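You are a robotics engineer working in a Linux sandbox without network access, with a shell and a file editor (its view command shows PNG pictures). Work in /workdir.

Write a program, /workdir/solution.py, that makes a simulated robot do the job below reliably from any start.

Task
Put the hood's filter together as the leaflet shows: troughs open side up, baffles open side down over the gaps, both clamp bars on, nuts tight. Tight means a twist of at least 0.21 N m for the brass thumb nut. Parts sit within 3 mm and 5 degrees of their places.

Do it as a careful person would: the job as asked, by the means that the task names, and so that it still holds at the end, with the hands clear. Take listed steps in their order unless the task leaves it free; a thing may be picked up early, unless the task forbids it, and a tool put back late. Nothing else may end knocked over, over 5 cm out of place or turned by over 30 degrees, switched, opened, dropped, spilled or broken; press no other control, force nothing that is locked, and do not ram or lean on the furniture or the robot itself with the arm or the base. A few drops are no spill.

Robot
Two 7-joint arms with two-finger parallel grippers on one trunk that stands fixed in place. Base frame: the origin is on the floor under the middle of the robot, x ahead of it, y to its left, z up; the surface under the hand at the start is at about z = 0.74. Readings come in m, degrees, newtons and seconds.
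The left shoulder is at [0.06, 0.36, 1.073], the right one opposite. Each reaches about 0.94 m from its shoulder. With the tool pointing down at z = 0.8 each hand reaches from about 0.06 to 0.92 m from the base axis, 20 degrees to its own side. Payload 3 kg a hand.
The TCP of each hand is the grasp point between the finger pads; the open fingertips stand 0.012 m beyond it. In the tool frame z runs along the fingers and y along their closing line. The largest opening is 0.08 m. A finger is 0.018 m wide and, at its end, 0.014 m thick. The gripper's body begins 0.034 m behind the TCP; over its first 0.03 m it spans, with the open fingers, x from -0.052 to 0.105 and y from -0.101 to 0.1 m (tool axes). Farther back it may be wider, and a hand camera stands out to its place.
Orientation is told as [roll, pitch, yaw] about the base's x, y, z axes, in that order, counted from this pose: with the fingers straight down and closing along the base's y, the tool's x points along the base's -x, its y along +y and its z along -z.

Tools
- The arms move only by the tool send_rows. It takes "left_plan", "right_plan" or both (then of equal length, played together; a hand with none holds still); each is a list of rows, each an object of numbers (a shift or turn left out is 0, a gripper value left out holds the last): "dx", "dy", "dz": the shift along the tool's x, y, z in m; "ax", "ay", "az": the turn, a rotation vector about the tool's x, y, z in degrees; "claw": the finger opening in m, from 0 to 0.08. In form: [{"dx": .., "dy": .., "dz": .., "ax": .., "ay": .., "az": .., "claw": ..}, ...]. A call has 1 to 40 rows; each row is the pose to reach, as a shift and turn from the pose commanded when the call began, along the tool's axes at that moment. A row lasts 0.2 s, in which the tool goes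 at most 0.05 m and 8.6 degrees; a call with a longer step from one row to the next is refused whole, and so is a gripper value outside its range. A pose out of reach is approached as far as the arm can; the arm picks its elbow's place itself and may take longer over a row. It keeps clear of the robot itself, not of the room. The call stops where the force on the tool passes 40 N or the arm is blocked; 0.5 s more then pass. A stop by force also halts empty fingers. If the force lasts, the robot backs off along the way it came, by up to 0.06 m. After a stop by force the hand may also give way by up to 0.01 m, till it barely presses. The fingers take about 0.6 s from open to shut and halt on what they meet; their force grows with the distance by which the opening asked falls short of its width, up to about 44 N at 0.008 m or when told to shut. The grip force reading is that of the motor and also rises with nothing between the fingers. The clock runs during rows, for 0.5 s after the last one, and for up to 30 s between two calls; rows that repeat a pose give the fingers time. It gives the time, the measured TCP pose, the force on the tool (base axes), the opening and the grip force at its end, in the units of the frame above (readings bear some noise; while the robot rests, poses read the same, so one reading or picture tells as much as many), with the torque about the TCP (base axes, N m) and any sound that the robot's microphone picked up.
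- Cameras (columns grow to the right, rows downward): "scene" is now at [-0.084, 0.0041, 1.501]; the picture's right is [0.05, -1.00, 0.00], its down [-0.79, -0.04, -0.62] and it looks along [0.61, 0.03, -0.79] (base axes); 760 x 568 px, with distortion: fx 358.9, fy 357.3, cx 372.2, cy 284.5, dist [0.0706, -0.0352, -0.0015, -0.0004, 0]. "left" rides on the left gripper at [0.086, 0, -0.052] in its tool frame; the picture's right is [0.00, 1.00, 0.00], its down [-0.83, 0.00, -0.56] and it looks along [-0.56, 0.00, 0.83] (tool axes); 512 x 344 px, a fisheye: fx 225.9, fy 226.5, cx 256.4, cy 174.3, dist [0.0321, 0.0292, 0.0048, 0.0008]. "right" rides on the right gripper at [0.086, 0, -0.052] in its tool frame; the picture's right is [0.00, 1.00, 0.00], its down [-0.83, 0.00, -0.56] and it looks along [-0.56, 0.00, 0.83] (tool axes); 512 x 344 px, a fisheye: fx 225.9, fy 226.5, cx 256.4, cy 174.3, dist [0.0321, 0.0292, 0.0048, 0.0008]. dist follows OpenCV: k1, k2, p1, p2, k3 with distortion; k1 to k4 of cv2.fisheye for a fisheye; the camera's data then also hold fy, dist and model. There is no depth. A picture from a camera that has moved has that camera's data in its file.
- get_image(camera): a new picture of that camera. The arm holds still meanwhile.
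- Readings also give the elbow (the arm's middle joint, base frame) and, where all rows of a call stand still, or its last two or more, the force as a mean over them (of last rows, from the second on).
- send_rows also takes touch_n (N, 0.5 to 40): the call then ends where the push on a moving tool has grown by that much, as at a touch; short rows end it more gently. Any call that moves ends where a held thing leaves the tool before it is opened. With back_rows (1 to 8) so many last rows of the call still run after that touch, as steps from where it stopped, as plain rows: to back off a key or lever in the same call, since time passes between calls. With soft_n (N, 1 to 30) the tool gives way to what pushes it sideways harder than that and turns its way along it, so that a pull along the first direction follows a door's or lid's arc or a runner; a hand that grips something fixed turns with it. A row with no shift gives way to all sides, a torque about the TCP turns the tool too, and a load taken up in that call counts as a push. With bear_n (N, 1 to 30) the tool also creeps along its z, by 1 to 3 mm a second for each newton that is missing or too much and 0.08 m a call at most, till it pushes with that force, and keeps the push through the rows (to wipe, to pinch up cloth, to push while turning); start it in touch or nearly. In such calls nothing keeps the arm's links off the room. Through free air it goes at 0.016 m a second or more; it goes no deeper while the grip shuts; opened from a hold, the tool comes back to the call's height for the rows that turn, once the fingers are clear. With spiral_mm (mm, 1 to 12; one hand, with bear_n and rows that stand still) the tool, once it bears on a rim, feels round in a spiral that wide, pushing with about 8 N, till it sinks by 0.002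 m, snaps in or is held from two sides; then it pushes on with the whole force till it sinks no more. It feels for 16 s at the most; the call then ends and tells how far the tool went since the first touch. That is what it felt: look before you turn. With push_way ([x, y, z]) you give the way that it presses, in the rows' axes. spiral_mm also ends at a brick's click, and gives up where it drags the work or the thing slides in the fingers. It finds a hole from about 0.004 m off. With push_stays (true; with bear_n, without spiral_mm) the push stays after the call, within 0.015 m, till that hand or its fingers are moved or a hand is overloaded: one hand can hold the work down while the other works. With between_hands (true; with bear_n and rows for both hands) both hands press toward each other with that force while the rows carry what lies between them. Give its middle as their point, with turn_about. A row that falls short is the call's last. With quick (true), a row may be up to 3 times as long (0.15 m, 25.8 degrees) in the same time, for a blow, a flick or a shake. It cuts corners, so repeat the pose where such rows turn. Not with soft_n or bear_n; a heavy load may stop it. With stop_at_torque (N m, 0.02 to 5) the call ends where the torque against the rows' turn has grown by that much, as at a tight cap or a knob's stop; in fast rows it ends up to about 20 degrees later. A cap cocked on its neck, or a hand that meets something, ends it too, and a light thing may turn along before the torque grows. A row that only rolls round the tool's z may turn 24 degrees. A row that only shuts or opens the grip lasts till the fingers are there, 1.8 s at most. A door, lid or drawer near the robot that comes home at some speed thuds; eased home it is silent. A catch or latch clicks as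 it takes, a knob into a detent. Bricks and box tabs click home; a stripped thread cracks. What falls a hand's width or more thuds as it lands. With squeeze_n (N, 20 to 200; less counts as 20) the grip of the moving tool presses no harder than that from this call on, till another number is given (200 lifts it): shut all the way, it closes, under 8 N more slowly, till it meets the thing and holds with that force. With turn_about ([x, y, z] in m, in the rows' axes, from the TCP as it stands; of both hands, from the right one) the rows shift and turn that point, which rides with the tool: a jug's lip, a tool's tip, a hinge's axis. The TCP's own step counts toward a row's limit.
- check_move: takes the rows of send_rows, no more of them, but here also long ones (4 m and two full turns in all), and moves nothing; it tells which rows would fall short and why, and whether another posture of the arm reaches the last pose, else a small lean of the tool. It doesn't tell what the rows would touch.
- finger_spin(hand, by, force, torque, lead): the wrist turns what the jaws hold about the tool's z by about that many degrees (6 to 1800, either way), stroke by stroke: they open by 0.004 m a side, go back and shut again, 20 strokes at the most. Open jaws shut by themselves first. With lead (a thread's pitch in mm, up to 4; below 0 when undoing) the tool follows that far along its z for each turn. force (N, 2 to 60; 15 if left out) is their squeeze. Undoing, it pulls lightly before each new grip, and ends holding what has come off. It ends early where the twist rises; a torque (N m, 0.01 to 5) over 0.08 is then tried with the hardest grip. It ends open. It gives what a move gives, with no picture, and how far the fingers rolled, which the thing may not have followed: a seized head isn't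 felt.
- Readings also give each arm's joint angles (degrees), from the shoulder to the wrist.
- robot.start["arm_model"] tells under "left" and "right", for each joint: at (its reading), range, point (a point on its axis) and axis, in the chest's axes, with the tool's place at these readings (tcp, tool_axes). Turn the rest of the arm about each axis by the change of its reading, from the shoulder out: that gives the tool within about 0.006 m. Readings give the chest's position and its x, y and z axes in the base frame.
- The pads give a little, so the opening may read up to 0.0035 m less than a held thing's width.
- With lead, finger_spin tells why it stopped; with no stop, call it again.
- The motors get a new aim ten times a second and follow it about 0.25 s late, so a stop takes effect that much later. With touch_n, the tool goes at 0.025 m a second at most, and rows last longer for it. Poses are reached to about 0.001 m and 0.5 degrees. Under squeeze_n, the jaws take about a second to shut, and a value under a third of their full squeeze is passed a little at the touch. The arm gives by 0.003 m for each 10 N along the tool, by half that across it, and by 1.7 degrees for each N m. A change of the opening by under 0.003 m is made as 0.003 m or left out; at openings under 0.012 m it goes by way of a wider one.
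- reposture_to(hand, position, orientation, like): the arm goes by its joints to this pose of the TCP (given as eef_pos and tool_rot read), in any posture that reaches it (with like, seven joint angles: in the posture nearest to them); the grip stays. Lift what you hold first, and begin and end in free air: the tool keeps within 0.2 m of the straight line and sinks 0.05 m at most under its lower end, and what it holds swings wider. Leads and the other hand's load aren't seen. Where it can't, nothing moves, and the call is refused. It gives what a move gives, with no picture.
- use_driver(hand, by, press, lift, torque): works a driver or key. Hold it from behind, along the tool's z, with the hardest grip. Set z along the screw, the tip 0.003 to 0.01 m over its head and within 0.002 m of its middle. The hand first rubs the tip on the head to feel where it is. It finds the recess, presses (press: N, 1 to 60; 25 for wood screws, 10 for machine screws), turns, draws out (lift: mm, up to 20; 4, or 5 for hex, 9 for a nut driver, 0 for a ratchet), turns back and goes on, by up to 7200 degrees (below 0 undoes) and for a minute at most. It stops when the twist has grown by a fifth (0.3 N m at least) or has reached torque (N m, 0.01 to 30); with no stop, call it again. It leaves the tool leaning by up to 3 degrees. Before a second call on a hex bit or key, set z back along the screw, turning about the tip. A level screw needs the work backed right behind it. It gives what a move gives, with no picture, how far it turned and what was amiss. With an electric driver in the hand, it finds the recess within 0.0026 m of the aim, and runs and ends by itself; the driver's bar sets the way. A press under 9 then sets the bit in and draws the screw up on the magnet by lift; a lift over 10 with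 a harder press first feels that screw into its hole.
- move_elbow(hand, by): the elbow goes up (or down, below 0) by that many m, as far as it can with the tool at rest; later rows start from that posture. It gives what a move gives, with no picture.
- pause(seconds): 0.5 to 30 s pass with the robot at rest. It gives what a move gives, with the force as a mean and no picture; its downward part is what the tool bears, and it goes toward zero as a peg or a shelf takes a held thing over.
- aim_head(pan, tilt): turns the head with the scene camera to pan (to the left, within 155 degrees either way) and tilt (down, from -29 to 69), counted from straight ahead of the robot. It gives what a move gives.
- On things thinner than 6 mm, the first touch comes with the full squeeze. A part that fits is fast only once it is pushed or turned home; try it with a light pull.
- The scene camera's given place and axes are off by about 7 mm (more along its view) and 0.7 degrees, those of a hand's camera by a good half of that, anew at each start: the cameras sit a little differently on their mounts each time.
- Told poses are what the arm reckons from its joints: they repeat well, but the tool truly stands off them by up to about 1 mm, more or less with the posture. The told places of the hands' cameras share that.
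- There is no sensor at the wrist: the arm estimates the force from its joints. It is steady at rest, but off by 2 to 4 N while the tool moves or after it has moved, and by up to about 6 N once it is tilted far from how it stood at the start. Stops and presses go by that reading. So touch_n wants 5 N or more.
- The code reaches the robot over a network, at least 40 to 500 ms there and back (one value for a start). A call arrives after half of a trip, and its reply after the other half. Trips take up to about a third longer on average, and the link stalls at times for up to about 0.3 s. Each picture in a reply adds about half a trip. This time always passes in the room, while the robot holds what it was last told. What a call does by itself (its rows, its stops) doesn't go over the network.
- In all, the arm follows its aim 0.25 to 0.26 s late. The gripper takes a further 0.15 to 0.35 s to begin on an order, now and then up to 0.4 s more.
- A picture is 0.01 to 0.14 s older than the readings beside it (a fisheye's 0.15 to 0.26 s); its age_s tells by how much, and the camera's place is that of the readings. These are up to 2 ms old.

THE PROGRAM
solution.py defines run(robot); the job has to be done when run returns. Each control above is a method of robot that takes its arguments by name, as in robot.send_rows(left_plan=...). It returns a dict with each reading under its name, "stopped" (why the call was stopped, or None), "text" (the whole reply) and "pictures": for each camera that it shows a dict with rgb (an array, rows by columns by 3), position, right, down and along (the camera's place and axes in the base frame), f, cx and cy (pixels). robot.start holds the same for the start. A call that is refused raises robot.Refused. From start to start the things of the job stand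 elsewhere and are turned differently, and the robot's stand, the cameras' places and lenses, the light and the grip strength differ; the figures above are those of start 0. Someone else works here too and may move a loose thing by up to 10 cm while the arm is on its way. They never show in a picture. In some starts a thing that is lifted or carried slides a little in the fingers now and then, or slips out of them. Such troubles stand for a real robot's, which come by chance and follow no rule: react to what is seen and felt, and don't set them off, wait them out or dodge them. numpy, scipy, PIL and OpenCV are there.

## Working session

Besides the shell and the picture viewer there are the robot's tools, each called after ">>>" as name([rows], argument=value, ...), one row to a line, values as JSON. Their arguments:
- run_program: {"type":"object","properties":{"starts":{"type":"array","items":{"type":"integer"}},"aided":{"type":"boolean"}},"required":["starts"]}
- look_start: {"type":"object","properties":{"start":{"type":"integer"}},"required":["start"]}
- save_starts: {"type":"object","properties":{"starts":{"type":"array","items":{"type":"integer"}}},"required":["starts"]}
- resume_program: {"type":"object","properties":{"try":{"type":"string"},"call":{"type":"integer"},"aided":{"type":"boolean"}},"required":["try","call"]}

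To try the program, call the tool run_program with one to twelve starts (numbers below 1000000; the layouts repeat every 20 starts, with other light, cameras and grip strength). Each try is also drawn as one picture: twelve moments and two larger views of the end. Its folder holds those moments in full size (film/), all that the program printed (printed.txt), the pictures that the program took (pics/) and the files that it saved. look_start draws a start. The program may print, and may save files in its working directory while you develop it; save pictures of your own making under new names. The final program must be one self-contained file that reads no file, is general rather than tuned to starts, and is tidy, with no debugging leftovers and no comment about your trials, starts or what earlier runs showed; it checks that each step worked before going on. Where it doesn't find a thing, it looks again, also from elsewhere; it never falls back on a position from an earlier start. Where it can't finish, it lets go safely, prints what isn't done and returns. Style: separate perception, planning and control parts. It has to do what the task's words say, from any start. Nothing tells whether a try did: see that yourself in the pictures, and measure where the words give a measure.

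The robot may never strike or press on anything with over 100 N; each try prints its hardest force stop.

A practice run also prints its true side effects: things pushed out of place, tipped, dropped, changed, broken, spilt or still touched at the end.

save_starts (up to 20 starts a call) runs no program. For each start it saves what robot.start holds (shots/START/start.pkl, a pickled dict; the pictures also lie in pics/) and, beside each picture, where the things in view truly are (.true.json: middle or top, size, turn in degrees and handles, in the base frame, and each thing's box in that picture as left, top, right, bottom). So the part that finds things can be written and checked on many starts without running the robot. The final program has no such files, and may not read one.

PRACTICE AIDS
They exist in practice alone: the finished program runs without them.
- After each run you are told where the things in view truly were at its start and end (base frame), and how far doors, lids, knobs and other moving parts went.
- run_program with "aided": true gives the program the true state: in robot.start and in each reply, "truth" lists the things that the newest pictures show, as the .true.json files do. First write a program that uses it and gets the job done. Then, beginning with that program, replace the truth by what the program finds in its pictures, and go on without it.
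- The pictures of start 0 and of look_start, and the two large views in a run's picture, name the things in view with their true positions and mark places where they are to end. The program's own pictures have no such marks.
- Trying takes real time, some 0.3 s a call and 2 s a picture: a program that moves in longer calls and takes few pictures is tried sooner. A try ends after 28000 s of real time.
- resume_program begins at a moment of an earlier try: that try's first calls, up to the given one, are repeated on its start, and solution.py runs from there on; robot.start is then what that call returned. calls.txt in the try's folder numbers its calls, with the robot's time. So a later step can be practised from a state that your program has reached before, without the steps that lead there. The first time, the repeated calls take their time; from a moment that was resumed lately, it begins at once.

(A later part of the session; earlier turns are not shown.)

```bash
cd /workdir; cat src/e_arm.py src/f_job.py | tail -c +29001; cat dev/hooks.py dev/x_batch.py dev/t14.py
```

```text
# ---------------- development hooks ----------------
import pickle, traceback, builtins, time
LOG = open('log.txt', 'w'); NOW = {'t': 0, 'n': 0, 'truth': [], 'pic': 0}
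def note(*a): print(f"[{NOW['n']} {NOW['t']:.0f}s]", *a, file=LOG, flush=True)
def print(*a, **k):
    if 'file' in k: return builtins.print(*a, **k)
    note('>>>>', *a); builtins.print(f"[{NOW['n']} {NOW['t']:.0f}s]", *a); NOW['pic'] += 1
    if NOW['pic'] >= ABORT: raise Abort()
class Abort(Exception): pass
ABORT = 8
def pf(pose):
    e = Rotation.from_matrix(pose.R).as_euler('xyz', degrees=True)
    return f'({pose.p[0]*1000:.1f},{pose.p[1]*1000:.1f},{pose.p[2]*1000:.1f}|{e[0]:.1f},{e[1]:.1f},{e[2]:.1f})'
def sf(step): return '(' + ','.join(f'{v:.1f}' for v in step * [1000, 1000, 1000, 57.3, 57.3, 57.3]) + ')'
def tf(pose): return pf(Pose(pose.p, pose.R @ TOOL_DOWN))
def true_of(name, pose):
    c = [t for t in NOW['truth'] if t['name'].split()[-1] == name]
    if not c: return ''
    t = min(c, key=lambda t: np.linalg.norm(t['centre'] - pose.p))
    d = (pose.p - t['centre']) * 1000
    return f" err {d[0]:.1f},{d[1]:.1f},{d[2] + 21 * (name == 'frame'):.1f} /{wrap(pose.yaw - t['yaw'], 90):.1f} T{t['tilt']},{t['centre'][2]*1000:.0f}"
class Recorder:
    def __init__(self, robot):
        self.r, self.start, self.Refused = robot, robot.start, robot.Refused
        self.f = open('rec.pkl', 'wb'); pickle.dump(robot.start, self.f); NOW['truth'] = robot.start.get('truth', [])
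    def __getattr__(self, name):
        def call(**k):
            NOW['n'] += 1
            try: r = getattr(self.r, name)(**k)
            except self.Refused as e:
                note('REFUSED', name, str(e)[:200]); pickle.dump((name, k, 'refused'), self.f); raise
            pickle.dump((name, k, r), self.f); self.f.flush()
            NOW['t'] = r.get('t', NOW['t'])
            if name == 'get_image': NOW['truth'] = r.get('truth', [])
            said = [l for l in r.get('text', '').split('\n') if any(w in l.lower() for w in ('sound', 'heard', 'spiral', 'rolled', 'strokes', 'stopped', 'short', 'felt', 'first touch'))]
            said = [l for l in said if 'as much as was asked' not in l]
            if said or name in ('finger_spin',): note('  ', name, ' / '.join(said)[:330])
            return r
        return call
def spy(owner, name, say):
    old = getattr(owner, name) if not isinstance(owner, dict) else owner[name]
    def new(*a, **k):
        r = old(*a, **k); s = say(r, *a, **k)
        if s: note(name, s); LAST.clear()
        return r
    setattr(owner, name, new) if not isinstance(owner, dict) else owner.__setitem__(name, new)
CAM = Pose((0.086, 0, -0.052), np.array([[0, 1, 0], [-.8256, 0, -.5643], [-.5643, 0, .8256]]).T)
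G = globals(); LAST = []
spy(G, 'fit', lambda r, *a, **k: LAST.append(r) or LAST.__delitem__(slice(0, -3)))
sup = lambda n: ' sup ' + ','.join(f'{f.support:.2f}|{f.latest:.2f}|{f.ends:.2f}/{f.count}' for f in LAST[-n:])
spy(G, 'locate_part', lambda r, P, s, *a: f'{s.name} n{len(P)} {pf(r.pose)} sup {r.support:.2f}|{r.latest:.2f}|{r.ends:.2f}/{r.count}' + true_of(s.name, r.pose))
spy(G, 'locate_held', lambda r, P, s, h, *a, **k: f'{s.name} ' + (tf(r) + true_of(s.name, P.tool @ r) if r else 'NONE') + sup(2))
spy(G, 'calibrate', lambda r, S, m, g: f'mount {pf(CAM.inv() @ r[0])} frame {pf(r[1])} worst {r[2]:.1f} sup {[round(float(f.support), 2) for _, f in S]}' + true_of('frame', r[1]))
spy(World, 'take_overview', lambda r, w, p: pf(w.frame) + (' leaf ' + pf(w.frame.inv() @ w.leaflet) if w.leaflet else '') + f' draw {draw_needed(w)*1000:.0f}')
spy(G, 'plan_pick', lambda r, *a: f'{r.arm.side} {r.grasp.part.shape.name} {tf(r.grasp.tool)} cost {r.grasp.cost:.0f}/{r.cost:.0f} lean {r.grasp.lean} to {tf(r.destination)}' if r else 'NONE')
spy(World, 'track_frame', lambda r, w, P, *a: f'{r} n{len(P)} {pf(w.frame)}' + sup(3) + true_of('frame', w.frame))
spy(World, 'find_nut_on', lambda r, w, pl, P, drop: f'{pl.name} {r[0]} {sf((w.frame @ pl.seat).step_to(r[1]))} drop {drop*1000:.1f}' + sup(1) + true_of('nut', r[1]))
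spy(World, 'survey', lambda r, w, p, s, e: ' '.join(f'{x.shape.name[:3]}{x.score:.2f}({x.pose.p[0]:.2f},{x.pose.p[1]:.2f})' for x in w.loose if x.shape in kin_of(s)))
spy(G, 'find_fallen', lambda r, p, b, s, f: r and pf(r) + true_of(s.name, r))
spy(Job, 'lower', lambda r, j, pl, tool: f'{pl.name} {r*1000:.1f} rest {sf(tool.step_to(j.arm.pose))} w {j.arm.width} F {j.arm.reply[j.arm.side+"_ft_force"]}')
spy(Job, 'feel_top', lambda r, j, pl, pose: f'{pl.name} {r[0]} excess {(r[1].p[2] - TABLE - pl.seat.p[2])*1000:.1f}')
spy(Arm, 'grip', lambda r, a, o: f'{o} -> {a.width} at {tf(a.pose)}')
spy(Arm, 'move', lambda r, a, *g, **k: not r and 'touch_n' not in k and f'fell short {sf(g[-1].step_to(a.pose))} {k} q {np.degrees(a.joints).round().tolist()}')
# checkpoints for resume_program
SHAPES = {s.name: s for s in (TROUGH, BAFFLE, BAR, NUT)}
raw = lambda p: None if p is None else (p.p.tolist(), p.R.tolist())
cook = lambda r: None if r is None else Pose(*r)
def dump_state(job):
    w = job.world
    return dict(frame=raw(w.frame), leaflet=raw(w.leaflet), shift=w.scene_shift.tolist(), seated=[p.name for p in w.seated], tight=[p.name for p in w.tight],
                mounts=[raw(a.mount) for a in job.arms],
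                arm=job.arm and job.arms.index(job.arm), draws=job.draws)
def load_state(job, s):
    w = job.world; by = {p.name: p for p in PLACES}
    w.frame, w.leaflet, w.scene_shift = cook(s['frame']), cook(s['leaflet']), np.array(s['shift'])
    w.seated, w.tight = [by[n] for n in s['seated']], [by[n] for n in s['tight']]
    for a, m in zip(job.arms, s['mounts']): a.mount = cook(m)
    job.arm = None if s['arm'] is None else job.arms[s['arm']]
    job.ready, job.draws = True, s['draws']
_advance = Job.advance
def advance(job, place):
    note('==== ' + place.name)
    with open('states.txt', 'a') as f: builtins.print(NOW['n'], repr(dump_state(job)), file=f)
    return _advance(job, place)
Job.advance = advance
STATE = None
def run(robot):
    try:
        if STATE:
            robot.start['arm_model'] = STATE['arm_model']
            robot.start['pictures'] = {s: dict(position=[0, 0, 0], right=[1, 0, 0], down=[0, 1, 0], along=[0, 0, 1]) for s in ('left', 'right')}
        job = Job(Recorder(robot))
        if STATE: load_state(job, STATE); NOW['n'] = STATE['n']
        job.run()
    except Abort: pass
    except Exception:
        note(traceback.format_exc()); raise
import os, random
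FRAMES = LAYOUTS
def layout(job):
    f = [t for t in job.robot.start['truth'] if t['name'] == 'filter frame'][0]
    return min(range(20), key=lambda i: np.linalg.norm(np.array(FRAMES[i]) - f['centre']))
DROPS = {}
def inject(job, kinds, each):
    """Opens the fingers on the way to the frame."""
    global ABORT; ABORT = 60
    rnd = random.Random(layout(job)); old = Job.line_up
    def line_up(job, place, tool):
        if place.shape in kinds and DROPS.get(place.name, 0) < each:
            DROPS[place.name] = DROPS.get(place.name, 0) + 1
            goal = lookout(job.world.frame, place, tool, HOVER); job.rise()
            start = goal @ Pose.flat(0, 0, 0, 0) if DROPS[place.name] > 1 else job.arm.pose
            path = interpolate(job.arm.side, job.arm.pose, [goal], 0.01)
            path = [p for p in path if room_around(p.p, FRAME, job.world.frame) < 0.02] or [goal]
            at = rnd.choice(path + [goal] * (len(path) // 5))
            job.go(at); job.arm.grip(place.shape.width + 0.008); note('INJECTED DROP', tf(job.arm.pose))
            job.arm.rest(); job.check_grip()
        return old(job, place, tool)
    Job.line_up = line_up
    real = World.examine
    def examine(w, part, pictures):
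        kept, before = list(pictures), part.pose
        ok = real(w, part, pictures)
        ts = [t for t in NOW['truth'] if t['name'].split()[-1] == part.shape.name]
        t = min(ts, key=lambda t: np.linalg.norm(t['centre'] - before.p), default=None)
        if t and w.on_frame(before) and part.shape in CHANNELS and (not ok or np.linalg.norm(part.pose.p - t['centre']) > 0.005):
            pictures[:] = kept
            fits = [fit(pictures, part.shape, Pose(t['centre'], about('z', t['yaw'] + 90) @ turn(math.radians(t['tilt']) * np.array([math.cos(a), math.sin(a), 0]))), spread_of(1, 1, 1, 3, 1.5, 1), w.assembly()) for a in np.arange(8) * math.pi / 4]
            best = max(fits, key=lambda f: f.support + 0.2 * f.ends); part.pose, part.picture = best.pose, pictures[-1]
            note('TRUTH USED', ok, pf(best.pose), f'{best.support:.2f}|{best.ends:.2f}'); return True
        return ok
    World.examine = examine
    seen = G['find_fallen']
    def fallen(picture, before, shape, frame):
        r = seen(picture, before, shape, frame)
        seats = [(frame @ p.seat).p for p in job.world.seated]
        ts = [t for t in NOW['truth'] if t['name'].split()[-1] == shape.name and room_around(np.array(t['centre']), FRAME, frame) < 0.03 and all(np.linalg.norm(s - t['centre']) > 0.008 for s in seats)]
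        if ts and (r is None or np.linalg.norm((r.p - ts[0]['centre'])[:2]) > 0.04):
            note('TRUTH USED for fallen', ts[0]['centre']); return Pose.flat(*ts[0]['centre'], ts[0]['yaw'] + 90)
        return r
    G['find_fallen'] = fallen
def torque_test(job):
    job.use(job.arms[0]); arm, robot = job.arm, job.robot
    def truth():
        t = robot.get_image(camera=arm.side)['truth']
        return [(x['centre'][:2] if x['name'][-1] == 'e' else x['centre'][2], x['yaw']) for x in t if x['name'].endswith('frame') or (x['name'].endswith('nut') and np.linalg.norm(x['centre'] - arm.pose.p) < .05)]
    def say(tag, look=False):
        arm.read(robot.pause(seconds=0.5)); r = arm.reply
        note('TQ', tag, r[arm.side + '_tool_rot'][2], 'T', r[arm.side + '_torque'][2], r[arm.side + '_grip_force'], truth() if look else '')
    def over():
        job.rise(); tool, pics = job.stand_over(NEAR_NUT, 0.006)
        ok, pose = job.world.find_nut_on(NEAR_NUT, pics, 0.006)
        job.reach_down(Pose(pose.p + 0.0085 * UP, tool.R))
    def ramp_test(n):
        for k in range(2): arm.send([{'az': 1.0}]); say(' free')
        arm.send([{'claw': 0.0}], squeeze_n=200); say(' gripped', True)
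        for k in range(n):
            arm.send([{'az': 1.0}]); say(f' step', k in (1, n - 1))
        arm.grip(0.038); say(' open')
    def spin(torque):
        arm.read(robot.finger_spin(hand=arm.side, by=45, force=40, torque=torque, lead=1.0))
        note('TQ SPIN', torque, arm.stopped, arm.reply.get('fingers rolled')); say('spun', True); arm.grip(0.038)
    over(); ramp_test(5)
    for torque in (0.35, 0.5, 0.65):
        over(); spin(torque)
    over(); ramp_test(5); job.park()
_run = Job.run
def batch(job):
    k = layout(job); note('layout', k, os.getcwd())
    if k in (1, 5, 8, 12): inject(job, CHANNELS, 2); PLACES_RUN = 7
    if k in (6,): inject(job, (BAR, NUT), 2)
    if k in (1, 5, 8, 12):
        fin = job.finished; job.finished = lambda p: p.shape not in CHANNELS or fin(p)
    _run(job)
    if k in (0, 16, 7) and len(job.world.tight) == 2: torque_test(job)
Job.run = batch
from lib import *
class R: pass
JIT=float(os.environ.get('JIT',0)); rng=np.random.default_rng(int(os.environ.get('SEED',0)))
import io
for s in [int(a) for a in sys.argv[1:]] or range(20):
    st=pickle.load(open(f'shots/{s}/start.pkl','rb')); T=json.load(open(f'shots/{s}/pics/000_scene.true.json'))['things']
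    r=R(); r.start=st; arms=[Arm(r,'left'),Arm(r,'right')]; W=World(); t0=time.time()
    p=scene(st["pictures"]["scene"]); F=find_frame(p); L=find_leaflet(p,F); W.frame=tpose([t for t in T if t['name']=='filter frame'][0]); W.leaflet=L.shifted(W.frame.p-F.p); W.overview=p; find_free_spot=lambda p,near:np.r_[near,BOARD]
    if JIT: W.level_under=lambda pts,part:np.full(len(pts),BOARD-.003)
    def goto(a,goal,then=()):
        m,a.joints=a.kinematics.route(a.joints,a.pose,way_round(a.side,a.pose,goal,W.leaflet),then); a.pose=goal; return m
    o=f'{s} draw {draw_needed(W)*1000:.0f} home'+''.join(f' {goto(a,a.home):.0f}' for a in arms)
    for t in T:
        n=t['name'].split()[-1]; sh={'trough':TROUGH,'baffle':BAFFLE,'bar':BAR,'nut':NUT}.get(n)
        if sh:
            q=tpose(t)
            if n=='nut' and t['tilt']>10: q=Pose(q.p,about('z',180)@about('y',t['tilt']))
            if JIT: q=Pose(q.p+np.r_[rng.uniform(-JIT,JIT,2),0],about('z',rng.uniform(-20,20))@q.R); q.p[0]=max(q.p[0],.245 if n=='nut' else .28)
            W.loose.append(Part(sh,q))
    for pl in PLACES:
        for _ in range(3):
            for a in arms:
                if a.pose is not a.home:
                    m=goto(a,a.home); o+=f' HOME{m:.0f}' if m<3 else ''
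                a.joints=a.home_posture
            P=plan_pick(W,arms,[x for x in W.loose if x.shape is pl.shape],pl)
            if P is None: o+=' NONE'; break
            a=P.arm; g=P.grasp; m1=goto(a,g.hover,[g.tool]); m2=goto(a,P.destination.raised(HOVER),[P.destination]); gap=leaflet_gap(W.leaflet,g.tool)
            o+=f' |{pl.shape.name[:3]} {a.side[0]} {split_yaw(a.side,g.tool.R)[0]:.0f}>{split_yaw(a.side,P.destination.R)[0]:.0f}'+(f' m{m1:.0f},{m2:.0f}' if min(m1,m2)<6 else '')+(f" c{g.cost:.0f}" if g.cost>1 else '')+(f' gap{gap*1000:.0f}' if gap<.02 else '')
            if g.lean is None: W.loose.remove(g.part); break
            o+=f' lean{g.lean:.0f}'; g.part.pose=Pose(P.destination.p*(1,1,0)+.759*UP)
    print('|'.join(x.strip() for i,x in enumerate(o.split('|')) if i==0 or re.search(r' m-?\d|NONE|HOME| c\d\d|lean|gap|baf l|nut r|tro r',x)),f'{time.time()-t0:.0f}s',np.degrees(arms[0].home_posture[:3]).round(),np.degrees(arms[1].home_posture[:3]).round())
```

```bash
cd /workdir; cat src/c_world.py src/c_find.py
```

```text
# ======================================================================================
# Perception: what lies where
# ======================================================================================

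# The mean rating of its edges from which a thing counts as seen.
SURE = {FRAME: 0.36, TROUGH: 0.5, BAFFLE: 0.45, BAR: 0.3, NUT: 0.33, LEAFLET: 0.5}
CHANNELS = (TROUGH, BAFFLE)
LEVELS = (BOARD, TABLE, BOARD + 0.008)      # what flat parts lie on: a board, the table, the bars' rests


def kin_of(shape):
    """The shapes that look alike from afar."""
    return CHANNELS if shape in CHANNELS else (shape,)


class Part:
    """A part that is not in its place yet."""

    def __init__(self, shape, pose, score=1.0, felt=False):
        self.shape, self.pose, self.score = shape, pose, score
        # How much speaks for this shape rather than its kin; from afar a baffle may look too short.
        self.evidence = max(score - 0.7, 0.02) if shape is BAFFLE else 0.05 * score
        self.picture = None                 # the last one that showed it from close by
        self.felt = felt                    # just touched where it lies in the frame


def resting_ways(shape, on_frame):
    """The ways in which a part may lie: the height of its middle, its lean, how far it may be off."""
    if shape is NUT:
        flat, tipped = spread_of(3, 3, 1.5, 2, 2), spread_of(3, 3, 3, 12, 12)
        lifts = (0.007, 0.022, 0.026, 0.034, 0.04) if on_frame else (0.012, 0)
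        return ([(TABLE + lift + 0.007, np.eye(3), flat) for lift in lifts]
                + [(TABLE + 0.0135 + 0.018 * on_frame, about("z", way) @ about("y", tilt), tipped)
                   for way in range(0, 360, 45) for tilt in (58, 88)])
    leans = [(0.012, 0, 0), (0, 0, 0), (0.02, 0, 0), (0.028, 0, 0),
             (0.008, 0, 5), (0.008, 0, -5), (0.0065, 16, 0), (0.0065, -16, 0)]
    if on_frame:
        leans += [(0.036, 0, 0)] + [(lift + 0.016, roll, pitch) for lift, roll, pitch in leans[4:]]
    return [(TABLE + shape.height / 2 + lift, about("y", pitch) @ about("x", roll), spread_of(6, 4, 3, 4, 2, 2.5))
            for lift, roll, pitch in leans]


def locate_part(pictures, shape, guess, things, on_frame):
    """The best fit over all the ways in which the part may lie where it shows."""
    def merit(each):
        return each.support + 0.2 * each.ends - 0.03 * (each.pose.tilt > 4)

    eye, fits = pictures[-1].camera.p, [fit(pictures, shape, guess, spread_of(3, 3, 3, 4, 2, 2), things)]
    for height, lean, spread in resting_ways(shape, on_frame):
        middle = eye + (guess.p - eye) * (height - eye[2]) / (guess.p[2] - eye[2])
        fits.append(fit(pictures, shape, Pose(middle, about("z", guess.yaw) @ lean), spread, things))
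    found = max(fits, key=merit)
    if found.ends < 0.45 and shape is not NUT:      # its sides match; try along them
        found = max(found, *(fit(pictures, shape, found.pose @ Pose((shift, 0, 0)), spread_of(6, 2, 2, 2, 1, 1), things)
                             for shift in (-0.036, -0.018, 0.018, 0.036)), key=merit)
    for level in () if on_frame else LEVELS:
        if found.pose.tilt < 3 and abs(found.pose.p[2] - level - shape.height / 2) < 0.0028:
            return found._replace(pose=Pose.flat(*found.pose.p[:2], level + shape.height / 2, found.pose.yaw))
    return found


def locate_held(picture, shape, hold, things, fresh=False):
    """A held part's pose in the tool's axes, or None. Once gripped, only x, z and pitch can slip."""
    play = 1.0 if fresh else 0.2
    sideways = dict(y=0.7 * play, roll=0.7 * play, yaw=0.5 * play * (shape is not NUT))
    near, far = (fit([picture], shape, picture.tool @ hold, spread_of(x=x, z=z, pitch=pitch, **sideways), things)
                 for x, z, pitch in ((1.5, 0.7, 0.8), (12, 4, 6)))
    found = far if far.support + far.ends > near.support + near.ends + 0.15 else near
    if min(1.4 * found.support, 1.5 * found.ends) < SURE[shape] * (1 if fresh else 0.6):
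        return None
    seen = picture.tool.inv() @ found.pose
    if shape in CHANNELS and not fresh:     # their sides mirror the frame, so only the near end counts
        ends = shape.edges[np.abs(shape.edges[:, 1, 1]) > 0.7, 0]
        return hold.shifted([seen.apply(ends)[:, 0].max() - hold.apply(ends)[:, 0].max(), 0, 0])
    return seen


def sits_squarely(nut, seat):
    return np.linalg.norm((nut.p - seat.p)[:2]) < 0.005 and nut.tilt < 7


class World:
    """What is known about the things on the table."""

    def __init__(self):
        self.frame = self.leaflet = None
        self.overview = self.front_view = None
        self.references = {}                # for a number of seated parts, the first overview with them
        self.scene_shift = np.zeros(3)      # the scene camera's error, as the hands' cameras tell it
        self.loose, self.seated, self.tight = [], [], []
        self.blanks = []                    # things that a close look showed to be no parts
        self.failures = []                  # sides and tool poses of grasps that did not work

    def on_frame(self, pose):
        return room_around(pose.p, FRAME, self.frame) < 0.03

    def assembly(self, skip=None):
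        return [(assembled(*(place for place in self.seated if place is not skip)), self.frame)]

    def track_frame(self, pictures):
        """Fits the frame where it was, or else where it has been moved. False if it isn't seen."""
        def fit_at(guess, views):
            return fit(views, assembled(*self.seated), Pose.flat(*guess.p[:2], TABLE, guess.yaw),
                       spread_of(3.5, 3.5, 0.8, 0.25, 0.25, 1.2))

        found = fit_at(self.frame, pictures)
        if found.latest < 1.5 * SURE[FRAME]:
            for guess in filter(None, (self.frame, find_frame(pictures[-1], self.frame))):
                other = fit_at(guess, pictures[-1:])
                if other.count > 55 and other.support > max(found.latest, SURE[FRAME]) + 0.1:
                    found = other
        if found.latest > SURE[FRAME]:
            self.frame = found.pose
        return found.latest > SURE[FRAME]

    def take_overview(self, picture):
        """Keeps a scene picture and finds the leaflet in it; a hand's picture refines its distance."""
        seen = find_frame(picture, self.frame) or self.frame
        if self.overview is None:
            self.scene_shift = self.frame.p - seen.p
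            picture.camera = picture.camera.shifted(self.scene_shift)
        elif np.linalg.norm(seen.p - self.frame.p) > 0.02:
            self.frame, self.references = seen, {}
        self.overview = picture
        self.references.setdefault(len(self.seated), picture)
        self.leaflet = find_leaflet(picture, self.frame) or self.leaflet
        if self.leaflet and self.front_view:
            found = fit([self.front_view], LEAFLET, self.leaflet, spread_of(8, yaw=1.5), self.assembly(), (24, 8))
            if found.support > SURE[LEAFLET]:
                self.leaflet = found.pose

    def survey(self, picture, shape, earlier):
        """Adds the loose parts that a picture shows, keeping what is known of the earlier ones."""
        sightings = [sighting for shapes, least in ((CHANNELS, 0.55), ((BAR,), 0.42), ((NUT,), 0.42))
                     for sighting in find_parts(picture, shapes, self.frame, self.seated, self.leaflet, least=least)]
        if picture is self.overview and shape in CHANNELS:
            fallen = find_fallen(picture, self.references[len(self.seated)], shape, self.frame)
            sightings = [(1.0, shape, fallen)] * bool(fallen) + sightings
        for score, kind, pose in sightings:
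            def here(parts):
                return [part for part in parts if part.shape in kin_of(kind)
                        and np.linalg.norm((part.pose.p - pose.p)[:2]) < 0.9 * kind.width]
            if not here(self.loose) and len(here(self.blanks)) < (1 if score < 0.8 else 3):
                known = [part for part in here(earlier) if part.picture]
                self.loose.append(known[0] if known else Part(kind, pose, score))

    def wanted(self, shape):
        return sum(place.shape is shape and place not in self.seated for place in PLACES)

    def candidates(self, shape):
        """The parts of a shape, and the most doubtful look-alikes if there are too many of those."""
        parts = []
        for kind in kin_of(shape):
            alike = sorted((part for part in self.loose if part.shape is kind), key=lambda part: -part.evidence)
            parts += alike if kind is shape else alike[self.wanted(kind):]
        return parts

    def surplus(self, shape, part, pose):
        """What speaks against a part of the shape at this pose, if enough of them lie elsewhere."""
        others = sorted((other.evidence for other in self.loose if other is not part and other.shape is shape
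                         and room_around(pose.p, shape, other.pose) > 0), reverse=True)
        return min(0.3, sum(others[self.wanted(shape) - 1:][:1]))

    def examine(self, part, pictures):
        """Finds a part in close pictures, where it was or where it has gone. False if it isn't seen.

        Pictures from before it was moved are taken off the list."""
        kin = [shape for shape in kin_of(part.shape) if self.wanted(shape)]
        hits = find_parts(pictures[-1], kin, self.frame, self.seated, self.leaflet, around(part.pose.p, 0.24), 0.3)
        guesses = sorted((pose for _, _, pose in hits), key=lambda pose: np.linalg.norm(pose.p - part.pose.p))
        for guess in [part.pose] * bool(part.picture or self.on_frame(part.pose)) + guesses[:3]:
            evidence = part.evidence * (room_around(guess.p, part.shape, part.pose) < 0.005)
            for first in range(len(pictures)):
                fits = {shape: locate_part(pictures[first:], shape, guess, self.assembly(), self.on_frame(guess))
                        for shape in kin}
                rating = {shape: found.support + 0.01 * found.ends * found.end_count
                          + evidence * (shape is part.shape) - self.surplus(shape, part, guess)
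                          for shape, found in fits.items()}
                shape = max(kin, key=rating.get)
                if self.is_loose(shape, fits[shape]):
                    part.evidence = rating[shape] - min(rating.values())
                    part.shape, part.pose, part.picture, part.score = shape, fits[shape].pose, pictures[-1], 1.0
                    self.loose = [other for other in self.loose if other is part or other.shape not in kin
                                  or room_around(other.pose.p, shape, part.pose) > -0.005]
                    del pictures[:first]
                    return True
        return False

    def is_loose(self, shape, found):
        """Whether a fit is a good one, and not of a part that is in its place already."""
        seats = [self.frame @ place.seat for place in self.seated if place.shape in kin_of(shape)]
        return (min(found.support, found.latest, 2 * found.ends) > SURE[shape] and found.count > 30
                and all(np.linalg.norm(found.pose.p - seat.p) > 0.009 for seat in seats))

    def level_under(self, points, part):
        """The height of what lies under each of the points, apart from the part itself."""
        level = np.full(len(points), TABLE)
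        if part.picture:
            on_board = part.picture.pixels(points * (1, 1, 0) + BOARD * UP)
            level[part.picture.sample(part.picture.layer("board"), on_board[None])[0] > 0.5] = BOARD
        for shape, pose in self.assembly() + [(other.shape, other.pose) for other in self.loose if other is not part]:
            local = pose.inv().apply(points)[:, None, :2]
            over = ((local > shape.boxes[:, 0, :2] - 2 * MM) & (local < shape.boxes[:, 1, :2] + 2 * MM)).all(2)
            level = np.maximum(level, np.where(over, pose.p[2] + shape.boxes[:, 1, 2], 0).max(1))
        return level

    def gaps_beside(self, part):
        """The free way to a long part's right and to its left, up to 45 mm."""
        shape, steps = part.shape, np.arange(0.001, 0.046, 0.002)
        gaps = []
        for side in (-1, 1):
            points = [(x, side * (shape.width / 2 + y), 0) for y in steps for x in np.linspace(-0.05, 0.05, 11)]
            level = self.level_under(part.pose.apply(points), part).reshape(len(steps), -1).max(1)
            gaps.append(steps[level > part.pose.p[2] - shape.height / 2 + 0.005].min(initial=steps[-1]))
        return gaps

    def find_nut_on(self, place, pictures, drop):
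        """Whether the nut sits squarely on its stud, and its pose; drop is how far down it should have run."""
        seat = (self.frame @ place.seat).raised(-drop)
        found = fit(pictures, NUT, seat, spread_of(2.5, 2.5, 2.5, 3, 3), self.assembly(place))
        return sits_squarely(found.pose, seat) and found.support > 0.7 * SURE[NUT], found.pose


# ======================================================================================
# Perception: finding things
# ======================================================================================

WORKSPACE = ((0.17, 0.94), (-0.62, 0.70))
PARTS_PLANE = BOARD + 0.014


def mirrored(zones):
    return [(weight / 2, sorted((sign * x[0], sign * x[1])), y) for weight, x, y in zones for sign in (-1, 1)]


def pattern_of(shape):
    """Zones (weight, x range, range of |y|) where the shape's colour should and should not be."""
    x, y = shape.length / MM / 2, shape.width / MM / 2
    if shape is NUT:
        return mirrored([(1.0, (0, 7), (0, 7)), (-0.7, (21, 29), (0, 29)), (-0.7, (0, 21), (21, 29))])
    return mirrored([(0.65, (0, x - 14), (0, y - 4)), (0.35, (x - 14, x - 2), (0, y - 4)),
                     (-0.5, (0, x), (y + 5, y + 13)), (-0.35, (x + 3, x + 14), (0, y))])


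FRAME_RING = mirrored([(0.5, (74, 104), (0, 128)), (0.5, (0, 72), (104, 128)),
                       (-0.3, (114, 126), (0, 131)), (-0.3, (0, 106), (140, 152))])
FRAME_EMPTY = FRAME_RING + mirrored([(-0.6, (0, 60), (0, 88))])
LEAFLET_FOOT = [(0.5, (0, 10), (0, 205)), (0.5, (10, 40), (180, 205)),
                (-0.5, (-10, 0), (0, 205)), (-0.5, (5, 30), (222, 250))]


def around(point, radius):
    return tuple((max(low, middle - radius), min(high, middle + radius))
                 for middle, (low, high) in zip(point, WORKSPACE))


class TopView:
    """A picture laid flat on a level plane."""

    def __init__(self, picture, z, bounds=WORKSPACE, step=2.5 * MM):
        self.picture, self.step = picture, step
        xs, ys = (np.arange(low, high, step) for low, high in bounds)
        self.points = np.stack(np.meshgrid(xs, ys, [z], indexing="ij"), -1)[:, :, 0]
        self.pixels = picture.pixels(self.points)
        self.seen = picture.inside(self.pixels) & ~self.shows([])

    def shows(self, things):
        """Where the picture shows the hand or one of the things."""
        hits = self.picture.first_hits(self.points.reshape(-1, 3), things)[0]
        return np.isfinite(hits).reshape(self.points.shape[:2])

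    def layer(self, colour):
        return self.picture.sample(self.picture.layer(colour), self.pixels) * self.seen

    def match(self, layer, zones, yaws):
        """For each place, how well the zones match there at the best yaw, and that yaw."""
        half = math.ceil(max(math.hypot(np.abs(x).max(), y[1]) for _, x, y in zones) * MM / self.step)
        u, v = np.mgrid[-half:half + 1, -half:half + 1] * self.step / MM
        best, best_yaw = np.full(layer.shape, -9, np.float32), np.zeros(layer.shape)
        for yaw in yaws:
            cos, sin = math.cos(math.radians(yaw)), math.sin(math.radians(yaw))
            x, y = cos * u + sin * v, np.abs(cos * v - sin * u)
            masks = [(x >= xs[0]) & (x < xs[1]) & (y >= ys[0]) & (y < ys[1]) for _, xs, ys in zones]
            kernel = sum(zone[0] * mask / mask.sum() for zone, mask in zip(zones, masks))
            score = cv2.filter2D(layer, -1, kernel.astype(np.float32), borderType=cv2.BORDER_CONSTANT)
            best_yaw[score > best] = yaw
            best = np.maximum(best, score)
        return best, best_yaw

    def best(self, score, yaws):
        index = np.unravel_index(score.argmax(), score.shape)
        return float(score[index]), Pose.flat(*self.points[index], yaws[index])


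def find_frame(picture, near=None):
    """The empty frame anywhere, or the frame in any state near where it was."""
    view = TopView(picture, TABLE + 0.018, around(near.p, 0.3) if near else WORKSPACE)
    yaws = np.arange(-36, 37, 3) + (near.yaw if near else 0)
    score, yaws = view.match(view.layer("metal"), FRAME_RING if near else FRAME_EMPTY, yaws)
    if near:
        score[np.linalg.norm(view.points[..., :2] - near.p[:2], axis=2) > 0.13] = -9
    score, pose = view.best(score, yaws)
    return pose.at_height(TABLE) if score > 0.4 else None


def find_leaflet(picture, frame):
    """The middle of the leaflet's lower edge, with x pointing away from the frame."""
    view = TopView(picture, TABLE, around(frame.apply([0.2, 0, 0]), 0.36))
    local = frame.inv().apply(view.points)
    layer = view.layer("steel") * (local[..., 0] > 0.112)
    score, yaws = view.match(layer, LEAFLET_FOOT, np.arange(-30, 31, 2))
    score[(local[..., 0] < 0.125) | (local[..., 0] > 0.32)] = -9
    score, pose = view.best(score, yaws)
    return pose if score > 0.45 else None


def shows_leaflet(eye, points, leaflet):
    """Whether the sight lines through the points meet the leaflet."""
    eye, points = leaflet.inv().apply(eye), leaflet.inv().apply(points)
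    normal = np.array([1, 0, -LEAFLET_LEAN])
    share = (-0.008 - eye @ normal) / ((points - eye) @ normal + 1e-9)
    cut = eye + share[..., None] * (points - eye)
    return ((share > 0) & (np.abs(cut[..., 1]) < LEAFLET_HALF_WIDTH + 0.012)
            & (cut[..., 2] > 0) & (cut[..., 2] < LEAFLET_HEIGHT + 0.015))


def room_around(points, shape, pose):
    """How far the points lie outside a part's outline, seen from above."""
    local = np.abs(pose.inv().apply(points))
    return np.maximum(local[..., 0] - shape.length / 2, local[..., 1] - shape.width / 2)


def outline_of(shape):
    """A box round a seated part, with room for a nut to run down and for the camera's error."""
    outline = Shape("outline")
    x, y = np.array([shape.length, shape.width]) / MM / 2 + 4
    outline.solid((-x, x), (-y, y), (-13, shape.height / MM / 2 + 1))
    return outline


def find_parts(picture, shapes, frame, seated, leaflet, bounds=WORKSPACE, least=0.45):
    """Loose parts of one colour as (score, shape, pose), best first. Steel counts only outside the frame."""
    is_nut = shapes[0] is NUT
    view = TopView(picture, PARTS_PLANE - (0.006 if is_nut else 0), bounds)
    layer = view.layer(shapes[0].colour)
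    if shapes[0].colour == "steel":
        layer *= room_around(view.points, FRAME, frame) > 0.004
    else:
        layer *= ~view.shows([(outline_of(place.shape), frame @ place.seat)
                              for place in seated if place.shape in shapes])
    if leaflet:
        layer *= ~shows_leaflet(picture.camera.p, view.points, leaflet)
    if is_nut:                              # wood in the dark under the table looks like brass
        light = picture.sample(picture.light, view.pixels)
        layer *= ramp(light - np.percentile(light, 70), -1.2, -0.8)
    maps = [view.match(layer, pattern_of(shape), [0] if is_nut else np.arange(-90, 90, 3))
            for shape in shapes]
    found = []
    for _ in range(40):
        bests = [view.best(*both) for both in maps]
        k = int(np.argmax([score for score, _ in bests]))
        (score, pose), shape = bests[k], shapes[k]
        if score < least:
            break
        room = room_around(view.points, shape, pose)
        if layer[room < -0.006].mean() > 0.6 * score:       # not yet explained by other parts
            beside = (room > 0.005) & (room < 0.013)
            left = pose.inv().apply(view.points)[..., 1] > 0
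            sides = [layer[beside & half].sum() / beside.sum() for half in (left, ~left)]
            score -= 2 * abs(sides[0] - sides[1])           # the edge of something larger
            if score > least:
                found.append((score, shape, pose.at_height(PARTS_PLANE + 0.001 - shape.height / 2)))
                layer[room < 0.004] = 0
        for score_map, _ in maps:
            score_map[room < 0.008] = -9
    return sorted(found, key=lambda entry: -entry[0])


def find_fallen(picture, before, shape, frame):
    """A channel that has come to lie on the frame since an earlier picture from the same place, or None."""
    view = TopView(picture, TABLE + 0.034, around(frame.p, 0.3))
    change = picture.light - before.light
    change = np.abs(change - np.median(change)) + np.linalg.norm(picture.chroma - before.chroma, axis=2)
    layer = ramp(picture.sample(change, view.pixels), 0.05, 0.2) * view.layer("metal")
    score, yaws = view.match(layer, pattern_of(shape), np.arange(-90, 90, 3))
    score[room_around(view.points, FRAME, frame) > 0.06] = -9
    score, pose = view.best(score, yaws)
    return pose.raised(-shape.height / 2) if score > 0.2 else None


def find_free_spot(picture, near):
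    """A place on a board with room for a nut and the fingers."""
    view = TopView(picture, BOARD, around(near, 0.3))
    score, yaws = view.match(view.layer("green"), [(1.0, (-42, 42), (0, 42))], [0])
    return view.best(score - 0.5 * np.linalg.norm(view.points[..., :2] - near[:2], axis=2), yaws)[1].p
```

```bash
cd /workdir; cat src/c_see.py
```

```text
# ======================================================================================
# Perception: pictures
# ======================================================================================

# Colours as stretches of the plane (log red/green, log green/blue), counted from the boards' green.
BOARD_GREEN = np.array([-0.12, 0.23])
COLOURS = {"green": ((-0.02, -0.02), (0.03, 0.03), 0.07),
           "wood": ((0.42, 0.27), (0.54, 0.52), 0.09),
           "steel": ((0.15, -0.16), (0.34, 0.10), 0.07),
           "blue": ((-0.06, -0.32), (0.07, -0.23), 0.07)}


def blur(image, sigma):
    return cv2.GaussianBlur(image, (0, 0), sigma)


def ramp(value, low, high):
    return np.clip((value - low) / (high - low), 0, 1)


def told_camera(data):
    return Pose(data["position"], np.array([data["right"], data["down"], data["along"]]).T)


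class Picture:
    """A picture with its lens, its place and the hand that stands in its view."""

    def __init__(self, data, camera, tool=None, opening=0.08):
        self.data, self.camera, self.tool = data, camera, tool
        self.hand = [(hand_shape(opening), tool)] if tool else []
        self.load = []                      # shape and pose of what the hand holds
        self.fisheye = data["model"] == "fisheye"
        self.rgb = blur(np.asarray(data["rgb"], np.float32), 0.6)
        logs = np.log(blur(self.rgb, 0.8) + 4)
        self.light = logs.mean(2)
        chroma = -np.diff(logs, axis=2)
        green = BOARD_GREEN
        for tolerance in (0.12, 0.06):
            sample = chroma[::3, ::3][self.light[::3, ::3] > 3.6]
            sample = sample[np.abs(sample - green).max(1) < tolerance]
            green = np.median(sample, axis=0) if len(sample) > 150 else green
        self.chroma = (chroma - green).astype(np.float32)
        self.layers = {}

    def layer(self, colour):
        """How much each pixel looks like the colour, from 0 to 1."""
        if colour not in self.layers:
            self.layers[colour] = self._likeness(colour).astype(np.float32)
        return self.layers[colour]

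    def _likeness(self, colour):
        red, yellow = self.chroma[..., 0], self.chroma[..., 1]
        if colour == "black":
            return np.clip((5.2 - self.light) / 2.4, 0, 1)
        if colour == "blue":
            return ramp(-yellow - 0.3 * np.maximum(red, 0), 0.0, 0.24)
        if colour == "brass":
            return ramp(yellow - np.maximum(0.2 + 0.55 * red, 1.1 * red - 0.02), 0.0, 0.14)
        if colour == "board":               # with its wooden rim
            return cv2.dilate(blur(self.layer("green"), 1.5), np.ones((15, 15)))
        if colour == "metal":
            return 1 - np.maximum(self.layer("green"), ramp(yellow, 0.14, 0.28))
        a, b, width = (np.array(v, np.float32) for v in COLOURS[colour])
        along = np.clip((self.chroma - a) @ (b - a) / ((b - a) @ (b - a)), 0, 1)
        distance = np.linalg.norm(self.chroma - a - along[..., None] * (b - a), axis=2)
        return ramp(distance, 1.6 * width, 0.6 * width)

    def pixels(self, points):
        c, k = self.camera.inv().apply(points), self.data["dist"]
        if self.fisheye:
            radius = np.hypot(c[..., 0], c[..., 1]) + 1e-12
            angle = np.arctan2(radius, c[..., 2])
            scale = angle * np.polyval([*k[::-1], 1], angle ** 2) / radius
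            x, y = c[..., 0] * scale, c[..., 1] * scale
        else:
            a, b = (np.clip(c[..., i] / np.maximum(c[..., 2], 1e-3), -1.4, 1.4) for i in (0, 1))
            r2 = a * a + b * b
            scale = np.polyval([k[4], k[1], k[0], 1], r2)
            x = a * scale + 2 * k[2] * a * b + k[3] * (r2 + 2 * a * a)
            y = b * scale + 2 * k[3] * a * b + k[2] * (r2 + 2 * b * b)
        return np.stack([self.data["f"] * x + self.data["cx"], self.data["fy"] * y + self.data["cy"]], -1)

    def inside(self, pixels, border=4):
        height, width = self.light.shape
        u, v = pixels[..., 0], pixels[..., 1]
        within = (u > border) & (v > border) & (u < width - border) & (v < height - border)
        if self.fisheye:
            within &= np.hypot(u - width / 2, v - height / 2) < 0.5 * width - border
        return within

    @staticmethod
    def sample(image, pixels):
        return cv2.remap(image, pixels.astype(np.float32), None, cv2.INTER_LINEAR,
                         borderMode=cv2.BORDER_REPLICATE)

    def first_hits(self, points, things):
        """For the ray to each point: the share of its length at which it meets a thing, and the tone there."""
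        nearest, tones = np.full(len(points), np.inf), np.zeros(len(points), "U5")
        for shape, pose in self.hand + list(things):
            eye = pose.inv().apply(self.camera.p)
            ways = ((points - self.camera.p) @ pose.R + 1e-9).astype(np.float32)
            cuts = (shape.boxes - eye).astype(np.float32)[None] / ways[:, None, None]
            enter = np.minimum(cuts[:, :, 0], cuts[:, :, 1]).max(2)
            leave = np.maximum(cuts[:, :, 0], cuts[:, :, 1]).min(2)
            enter = np.where((enter < leave) & (enter > 0), enter, np.inf)
            closer = enter.min(1) < nearest
            tones = np.where(closer, shape.tones[enter.argmin(1)], tones)
            nearest = np.minimum(nearest, enter.min(1))
        return nearest, tones


# ======================================================================================
# Perception: fitting a shape's edges
# ======================================================================================

PITCH = 0.5                                 # pixels between the samples across an edge


class Edges:
    """The edges of a shape that a picture can show, and the contrast found across each."""

    def __init__(self, picture, shape, pose, things, reach):
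        own, tangent, face_a, face_b = shape.edges.transpose(1, 0, 2)
        sight = unit(pose.inv().apply(picture.camera.p) - own)
        sees_a, sees_b = (sight * face_a).sum(1) > 0, (sight * face_b).sum(1) > 0
        outward = unit(np.cross(tangent, sight))
        lean = np.where((sees_a & sees_b)[:, None], face_a, face_a + face_b)
        outward *= np.sign((outward * lean).sum(1, keepdims=True))
        keep = (sees_a != sees_b) | (sees_b & shape.creases)
        keep &= np.abs((tangent * sight).sum(1)) < 0.95
        keep &= picture.inside(picture.pixels(pose.apply(own)))
        keep = np.flatnonzero(keep)
        probes = pose.apply(own + 0.5 * MM * (outward + sight))[keep]
        load = [thing for thing in picture.load if thing[0] is not shape]
        hit, tones = picture.first_hits(probes, [(shape, pose), *things, *load])
        keep = keep[(hit > 0.995) & (tones != shape.colours[keep])]
        self.count, self.own, self.colours = len(keep), own[keep], shape.colours[keep]
        self.crosswise = np.abs(tangent[keep, 1]) > 0.7
        self._project(picture, pose, tangent[keep], outward[keep])
        self.offsets = np.arange(-reach, reach + PITCH / 2, PITCH)
        self.peaks = self.places = np.zeros((0, len(self.offsets)))
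        if self.count:
            self._measure(picture, reach)

    def _project(self, picture, pose, tangent, outward):
        """Where each sample lies, and how far a step of the pose moves it across its edge."""
        self.at = picture.pixels(pose.apply(self.own))
        moved = picture.pixels(pose.apply(self.own[:, None] + 1e-5 * np.eye(3)))
        flow = (moved - self.at[:, None]) / 1e-5
        self.along = unit(np.einsum("nk,nkp->np", tangent, flow))
        self.across = self.along[:, ::-1] * (1, -1)
        self.across *= np.sign(np.einsum("nk,nkp,np->n", outward, flow, self.across))[:, None]
        slope = np.einsum("nkp,np->nk", flow, self.across)
        self.slopes = np.c_[slope, np.cross(self.own, slope)]

    def _measure(self, picture, reach):
        """Rates each local peak of contrast from 0 to 1; the shape's colour belongs inside."""
        pad = 6
        span = np.arange(-reach - pad * PITCH, reach + (pad + 0.5) * PITCH, PITCH)
        lines = self.at[:, None] + span[:, None] * self.across[:, None]
        profile = sum(picture.sample(picture.rgb, lines + k * self.along[:, None])
                      for k in (-1.5, 0, 1.5)) / 3

        def shifted(table, k):
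            return table[:, pad + k:len(span) - pad + k]

        steep = np.linalg.norm(np.roll(profile, -1, 1) - np.roll(profile, 1, 1), axis=2)
        left, middle, right = (shifted(steep, k) for k in (-1, 0, 1))
        level = (shifted(profile, -3) + shifted(profile, 3)).mean(2) / 2
        contrast = (middle / (4.0 + 0.04 * level)) ** 2
        likeness = np.zeros(steep.shape)
        for colour in set(self.colours):
            rows = self.colours == colour
            likeness[rows] = picture.sample(picture.layer(colour), lines[rows])
        sense = np.clip(2.5 * (shifted(likeness, -5) - shifted(likeness, 5)), -1, 1)
        is_peak = (middle >= left) & (middle > right) & picture.inside(shifted(lines, 0), 2)
        self.peaks = is_peak * contrast / (1 + contrast) * (0.5 + 0.5 * sense)
        bend = np.minimum(left - 2 * middle + right, -1e-6)
        self.places = self.offsets + PITCH * np.clip(0.5 * (left - right) / bend, -0.5, 0.5)

    def nearness(self, sigma):
        """For each sample and offset, the rating of the best peak within about sigma pixels."""
        table = self.peaks.copy()
        for k in range(1, min(int(2.5 * sigma / PITCH), len(self.offsets) - 1) + 1):
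            fade = math.exp(-0.5 * (k * PITCH / sigma) ** 2)
            table[:, k:] = np.maximum(table[:, k:], fade * self.peaks[:, :-k])
            table[:, :-k] = np.maximum(table[:, :-k], fade * self.peaks[:, k:])
        return table

    def rate(self, table, steps):
        columns = np.rint((steps @ self.slopes.T - self.offsets[0]) / PITCH).astype(int)
        return table[np.arange(self.count), np.clip(columns, 0, len(self.offsets) - 1)].sum(1)

    def match(self, step, sigma):
        """The peak that each sample takes after a step of the pose, and its weight."""
        miss = self.places - (self.slopes @ step)[:, None]
        rating = self.peaks * np.exp(-0.5 * (miss / sigma) ** 2)
        rows, best = np.arange(self.count), rating.argmax(1)
        return self.places[rows, best], rating[rows, best]


# support is the mean rating of all edges, latest that in the last picture, ends that of the edges
# which fix the place along the shape's length. The counts are per picture, and the covariance is in
# the shape's own axes.
Fit = namedtuple("Fit", "pose support latest ends count end_count covariance",
                 defaults=(0.0, 0.0, 0.0, 0, 0, np.eye(6)))


def spread_of(x=0.0, y=0.0, z=0.0, roll=0.0, pitch=0.0, yaw=0.0):
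    """How far a pose may be off, in millimetres and degrees along its own axes."""
    return np.r_[np.array([x, y, z]) * MM, np.radians([roll, pitch, yaw])] + 1e-7


def coarse_step(views, offset, spread, sigma):
    """The best step of the pose, by drawing ever closer round the best of many random ones."""
    random = np.random.default_rng(0)
    mean, covariance = -offset / spread / 2, np.eye(6)
    for stage in range(8):
        tables = [edges.nearness(max(1.2, sigma * 0.75 ** stage)) for edges in views]
        draws = random.multivariate_normal(mean, covariance, 1500 if stage == 0 else 400, method="cholesky")
        draws[0], draws[1] = mean, 0
        score = sum(edges.rate(table, draws * spread) for edges, table in zip(views, tables))
        score = score - 0.5 * ((draws + offset / spread) ** 2).sum(1)
        best = draws[np.argsort(-score)[:30]]
        mean, covariance = best[0], np.cov(best.T) + 1e-4 * np.eye(6)
    return mean * spread


def fine_step(views, offset, spread, noise=1.2):
    step, slopes = np.zeros(6), np.concatenate([edges.slopes for edges in views]) / noise
    for sigma in (1.5, 1.2, 1.0, 0.8, 0.8):
        places, weights = map(np.concatenate, zip(*(edges.match(step, sigma) for edges in views)))
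        covariance = np.linalg.inv(slopes.T * weights @ slopes + np.diag(spread ** -2.0))
        step = covariance @ (slopes.T * weights @ places / noise - offset / spread ** 2)
    return step, covariance


def fit(pictures, shape, guess, spread, things=(), reaches=(16, 8)):
    """Fits a shape's edges near a guess; things are (shape, pose) pairs that block the view."""
    pose = guess
    for stage, reach in enumerate((*reaches, 4, 4)):
        views = [Edges(picture, shape, pose, things, reach) for picture in pictures]
        count = sum(edges.count for edges in views)
        if count < 12:
            return Fit(guess)
        offset = guess.step_to(pose)
        if stage < len(reaches):
            step = coarse_step(views, offset, spread, reach / 4)
        else:
            step, covariance = fine_step(views, offset, spread)
        pose = pose.nudged(step)
    ratings = [edges.match(step, 1.0)[1] for edges in views]
    ends = np.concatenate([rating[edges.crosswise] for rating, edges in zip(ratings, views)])
    support = np.concatenate(ratings).mean()
    latest = (ratings[-1].sum() + 25 * support) / (len(ratings[-1]) + 25)       # a few edges tell little
    return Fit(pose, support, latest, ends.sum() / max(len(ends), 6),
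               count // len(pictures), len(ends) // len(pictures), covariance)


def calibrate(sightings, mount, frame):
    """The camera's mount and the frame's place that best explain fits from several sides.

    sightings holds pairs of a picture and the frame's fit in it, with all six axes free."""
    slack = np.diag(spread_of(0.4, 0.4, 0.4, 0.1, 0.1, 0.1) ** 2)     # the arm's own error
    weights = [np.linalg.inv(np.linalg.cholesky(found.covariance + slack)) for _, found in sightings]

    def unpack(x):
        return mount.nudged(x[:6]), frame.nudged(np.r_[x[6:8], 0, 0, 0, x[8]])

    def misfit(x):
        new_mount, new_frame = unpack(x)
        misses = [weight @ found.pose.step_to(picture.camera @ (picture.tool @ new_mount).inv() @ new_frame)
                  for weight, (picture, found) in zip(weights, sightings)]
        return np.concatenate([*misses, x[:6] / spread_of(6, 6, 6, 0.6, 0.6, 0.6)])

    result = least_squares(misfit, np.zeros(9), x_scale=1e-3, loss="soft_l1", f_scale=2.0)
    return (*unpack(result.x), np.abs(result.fun).max())
```

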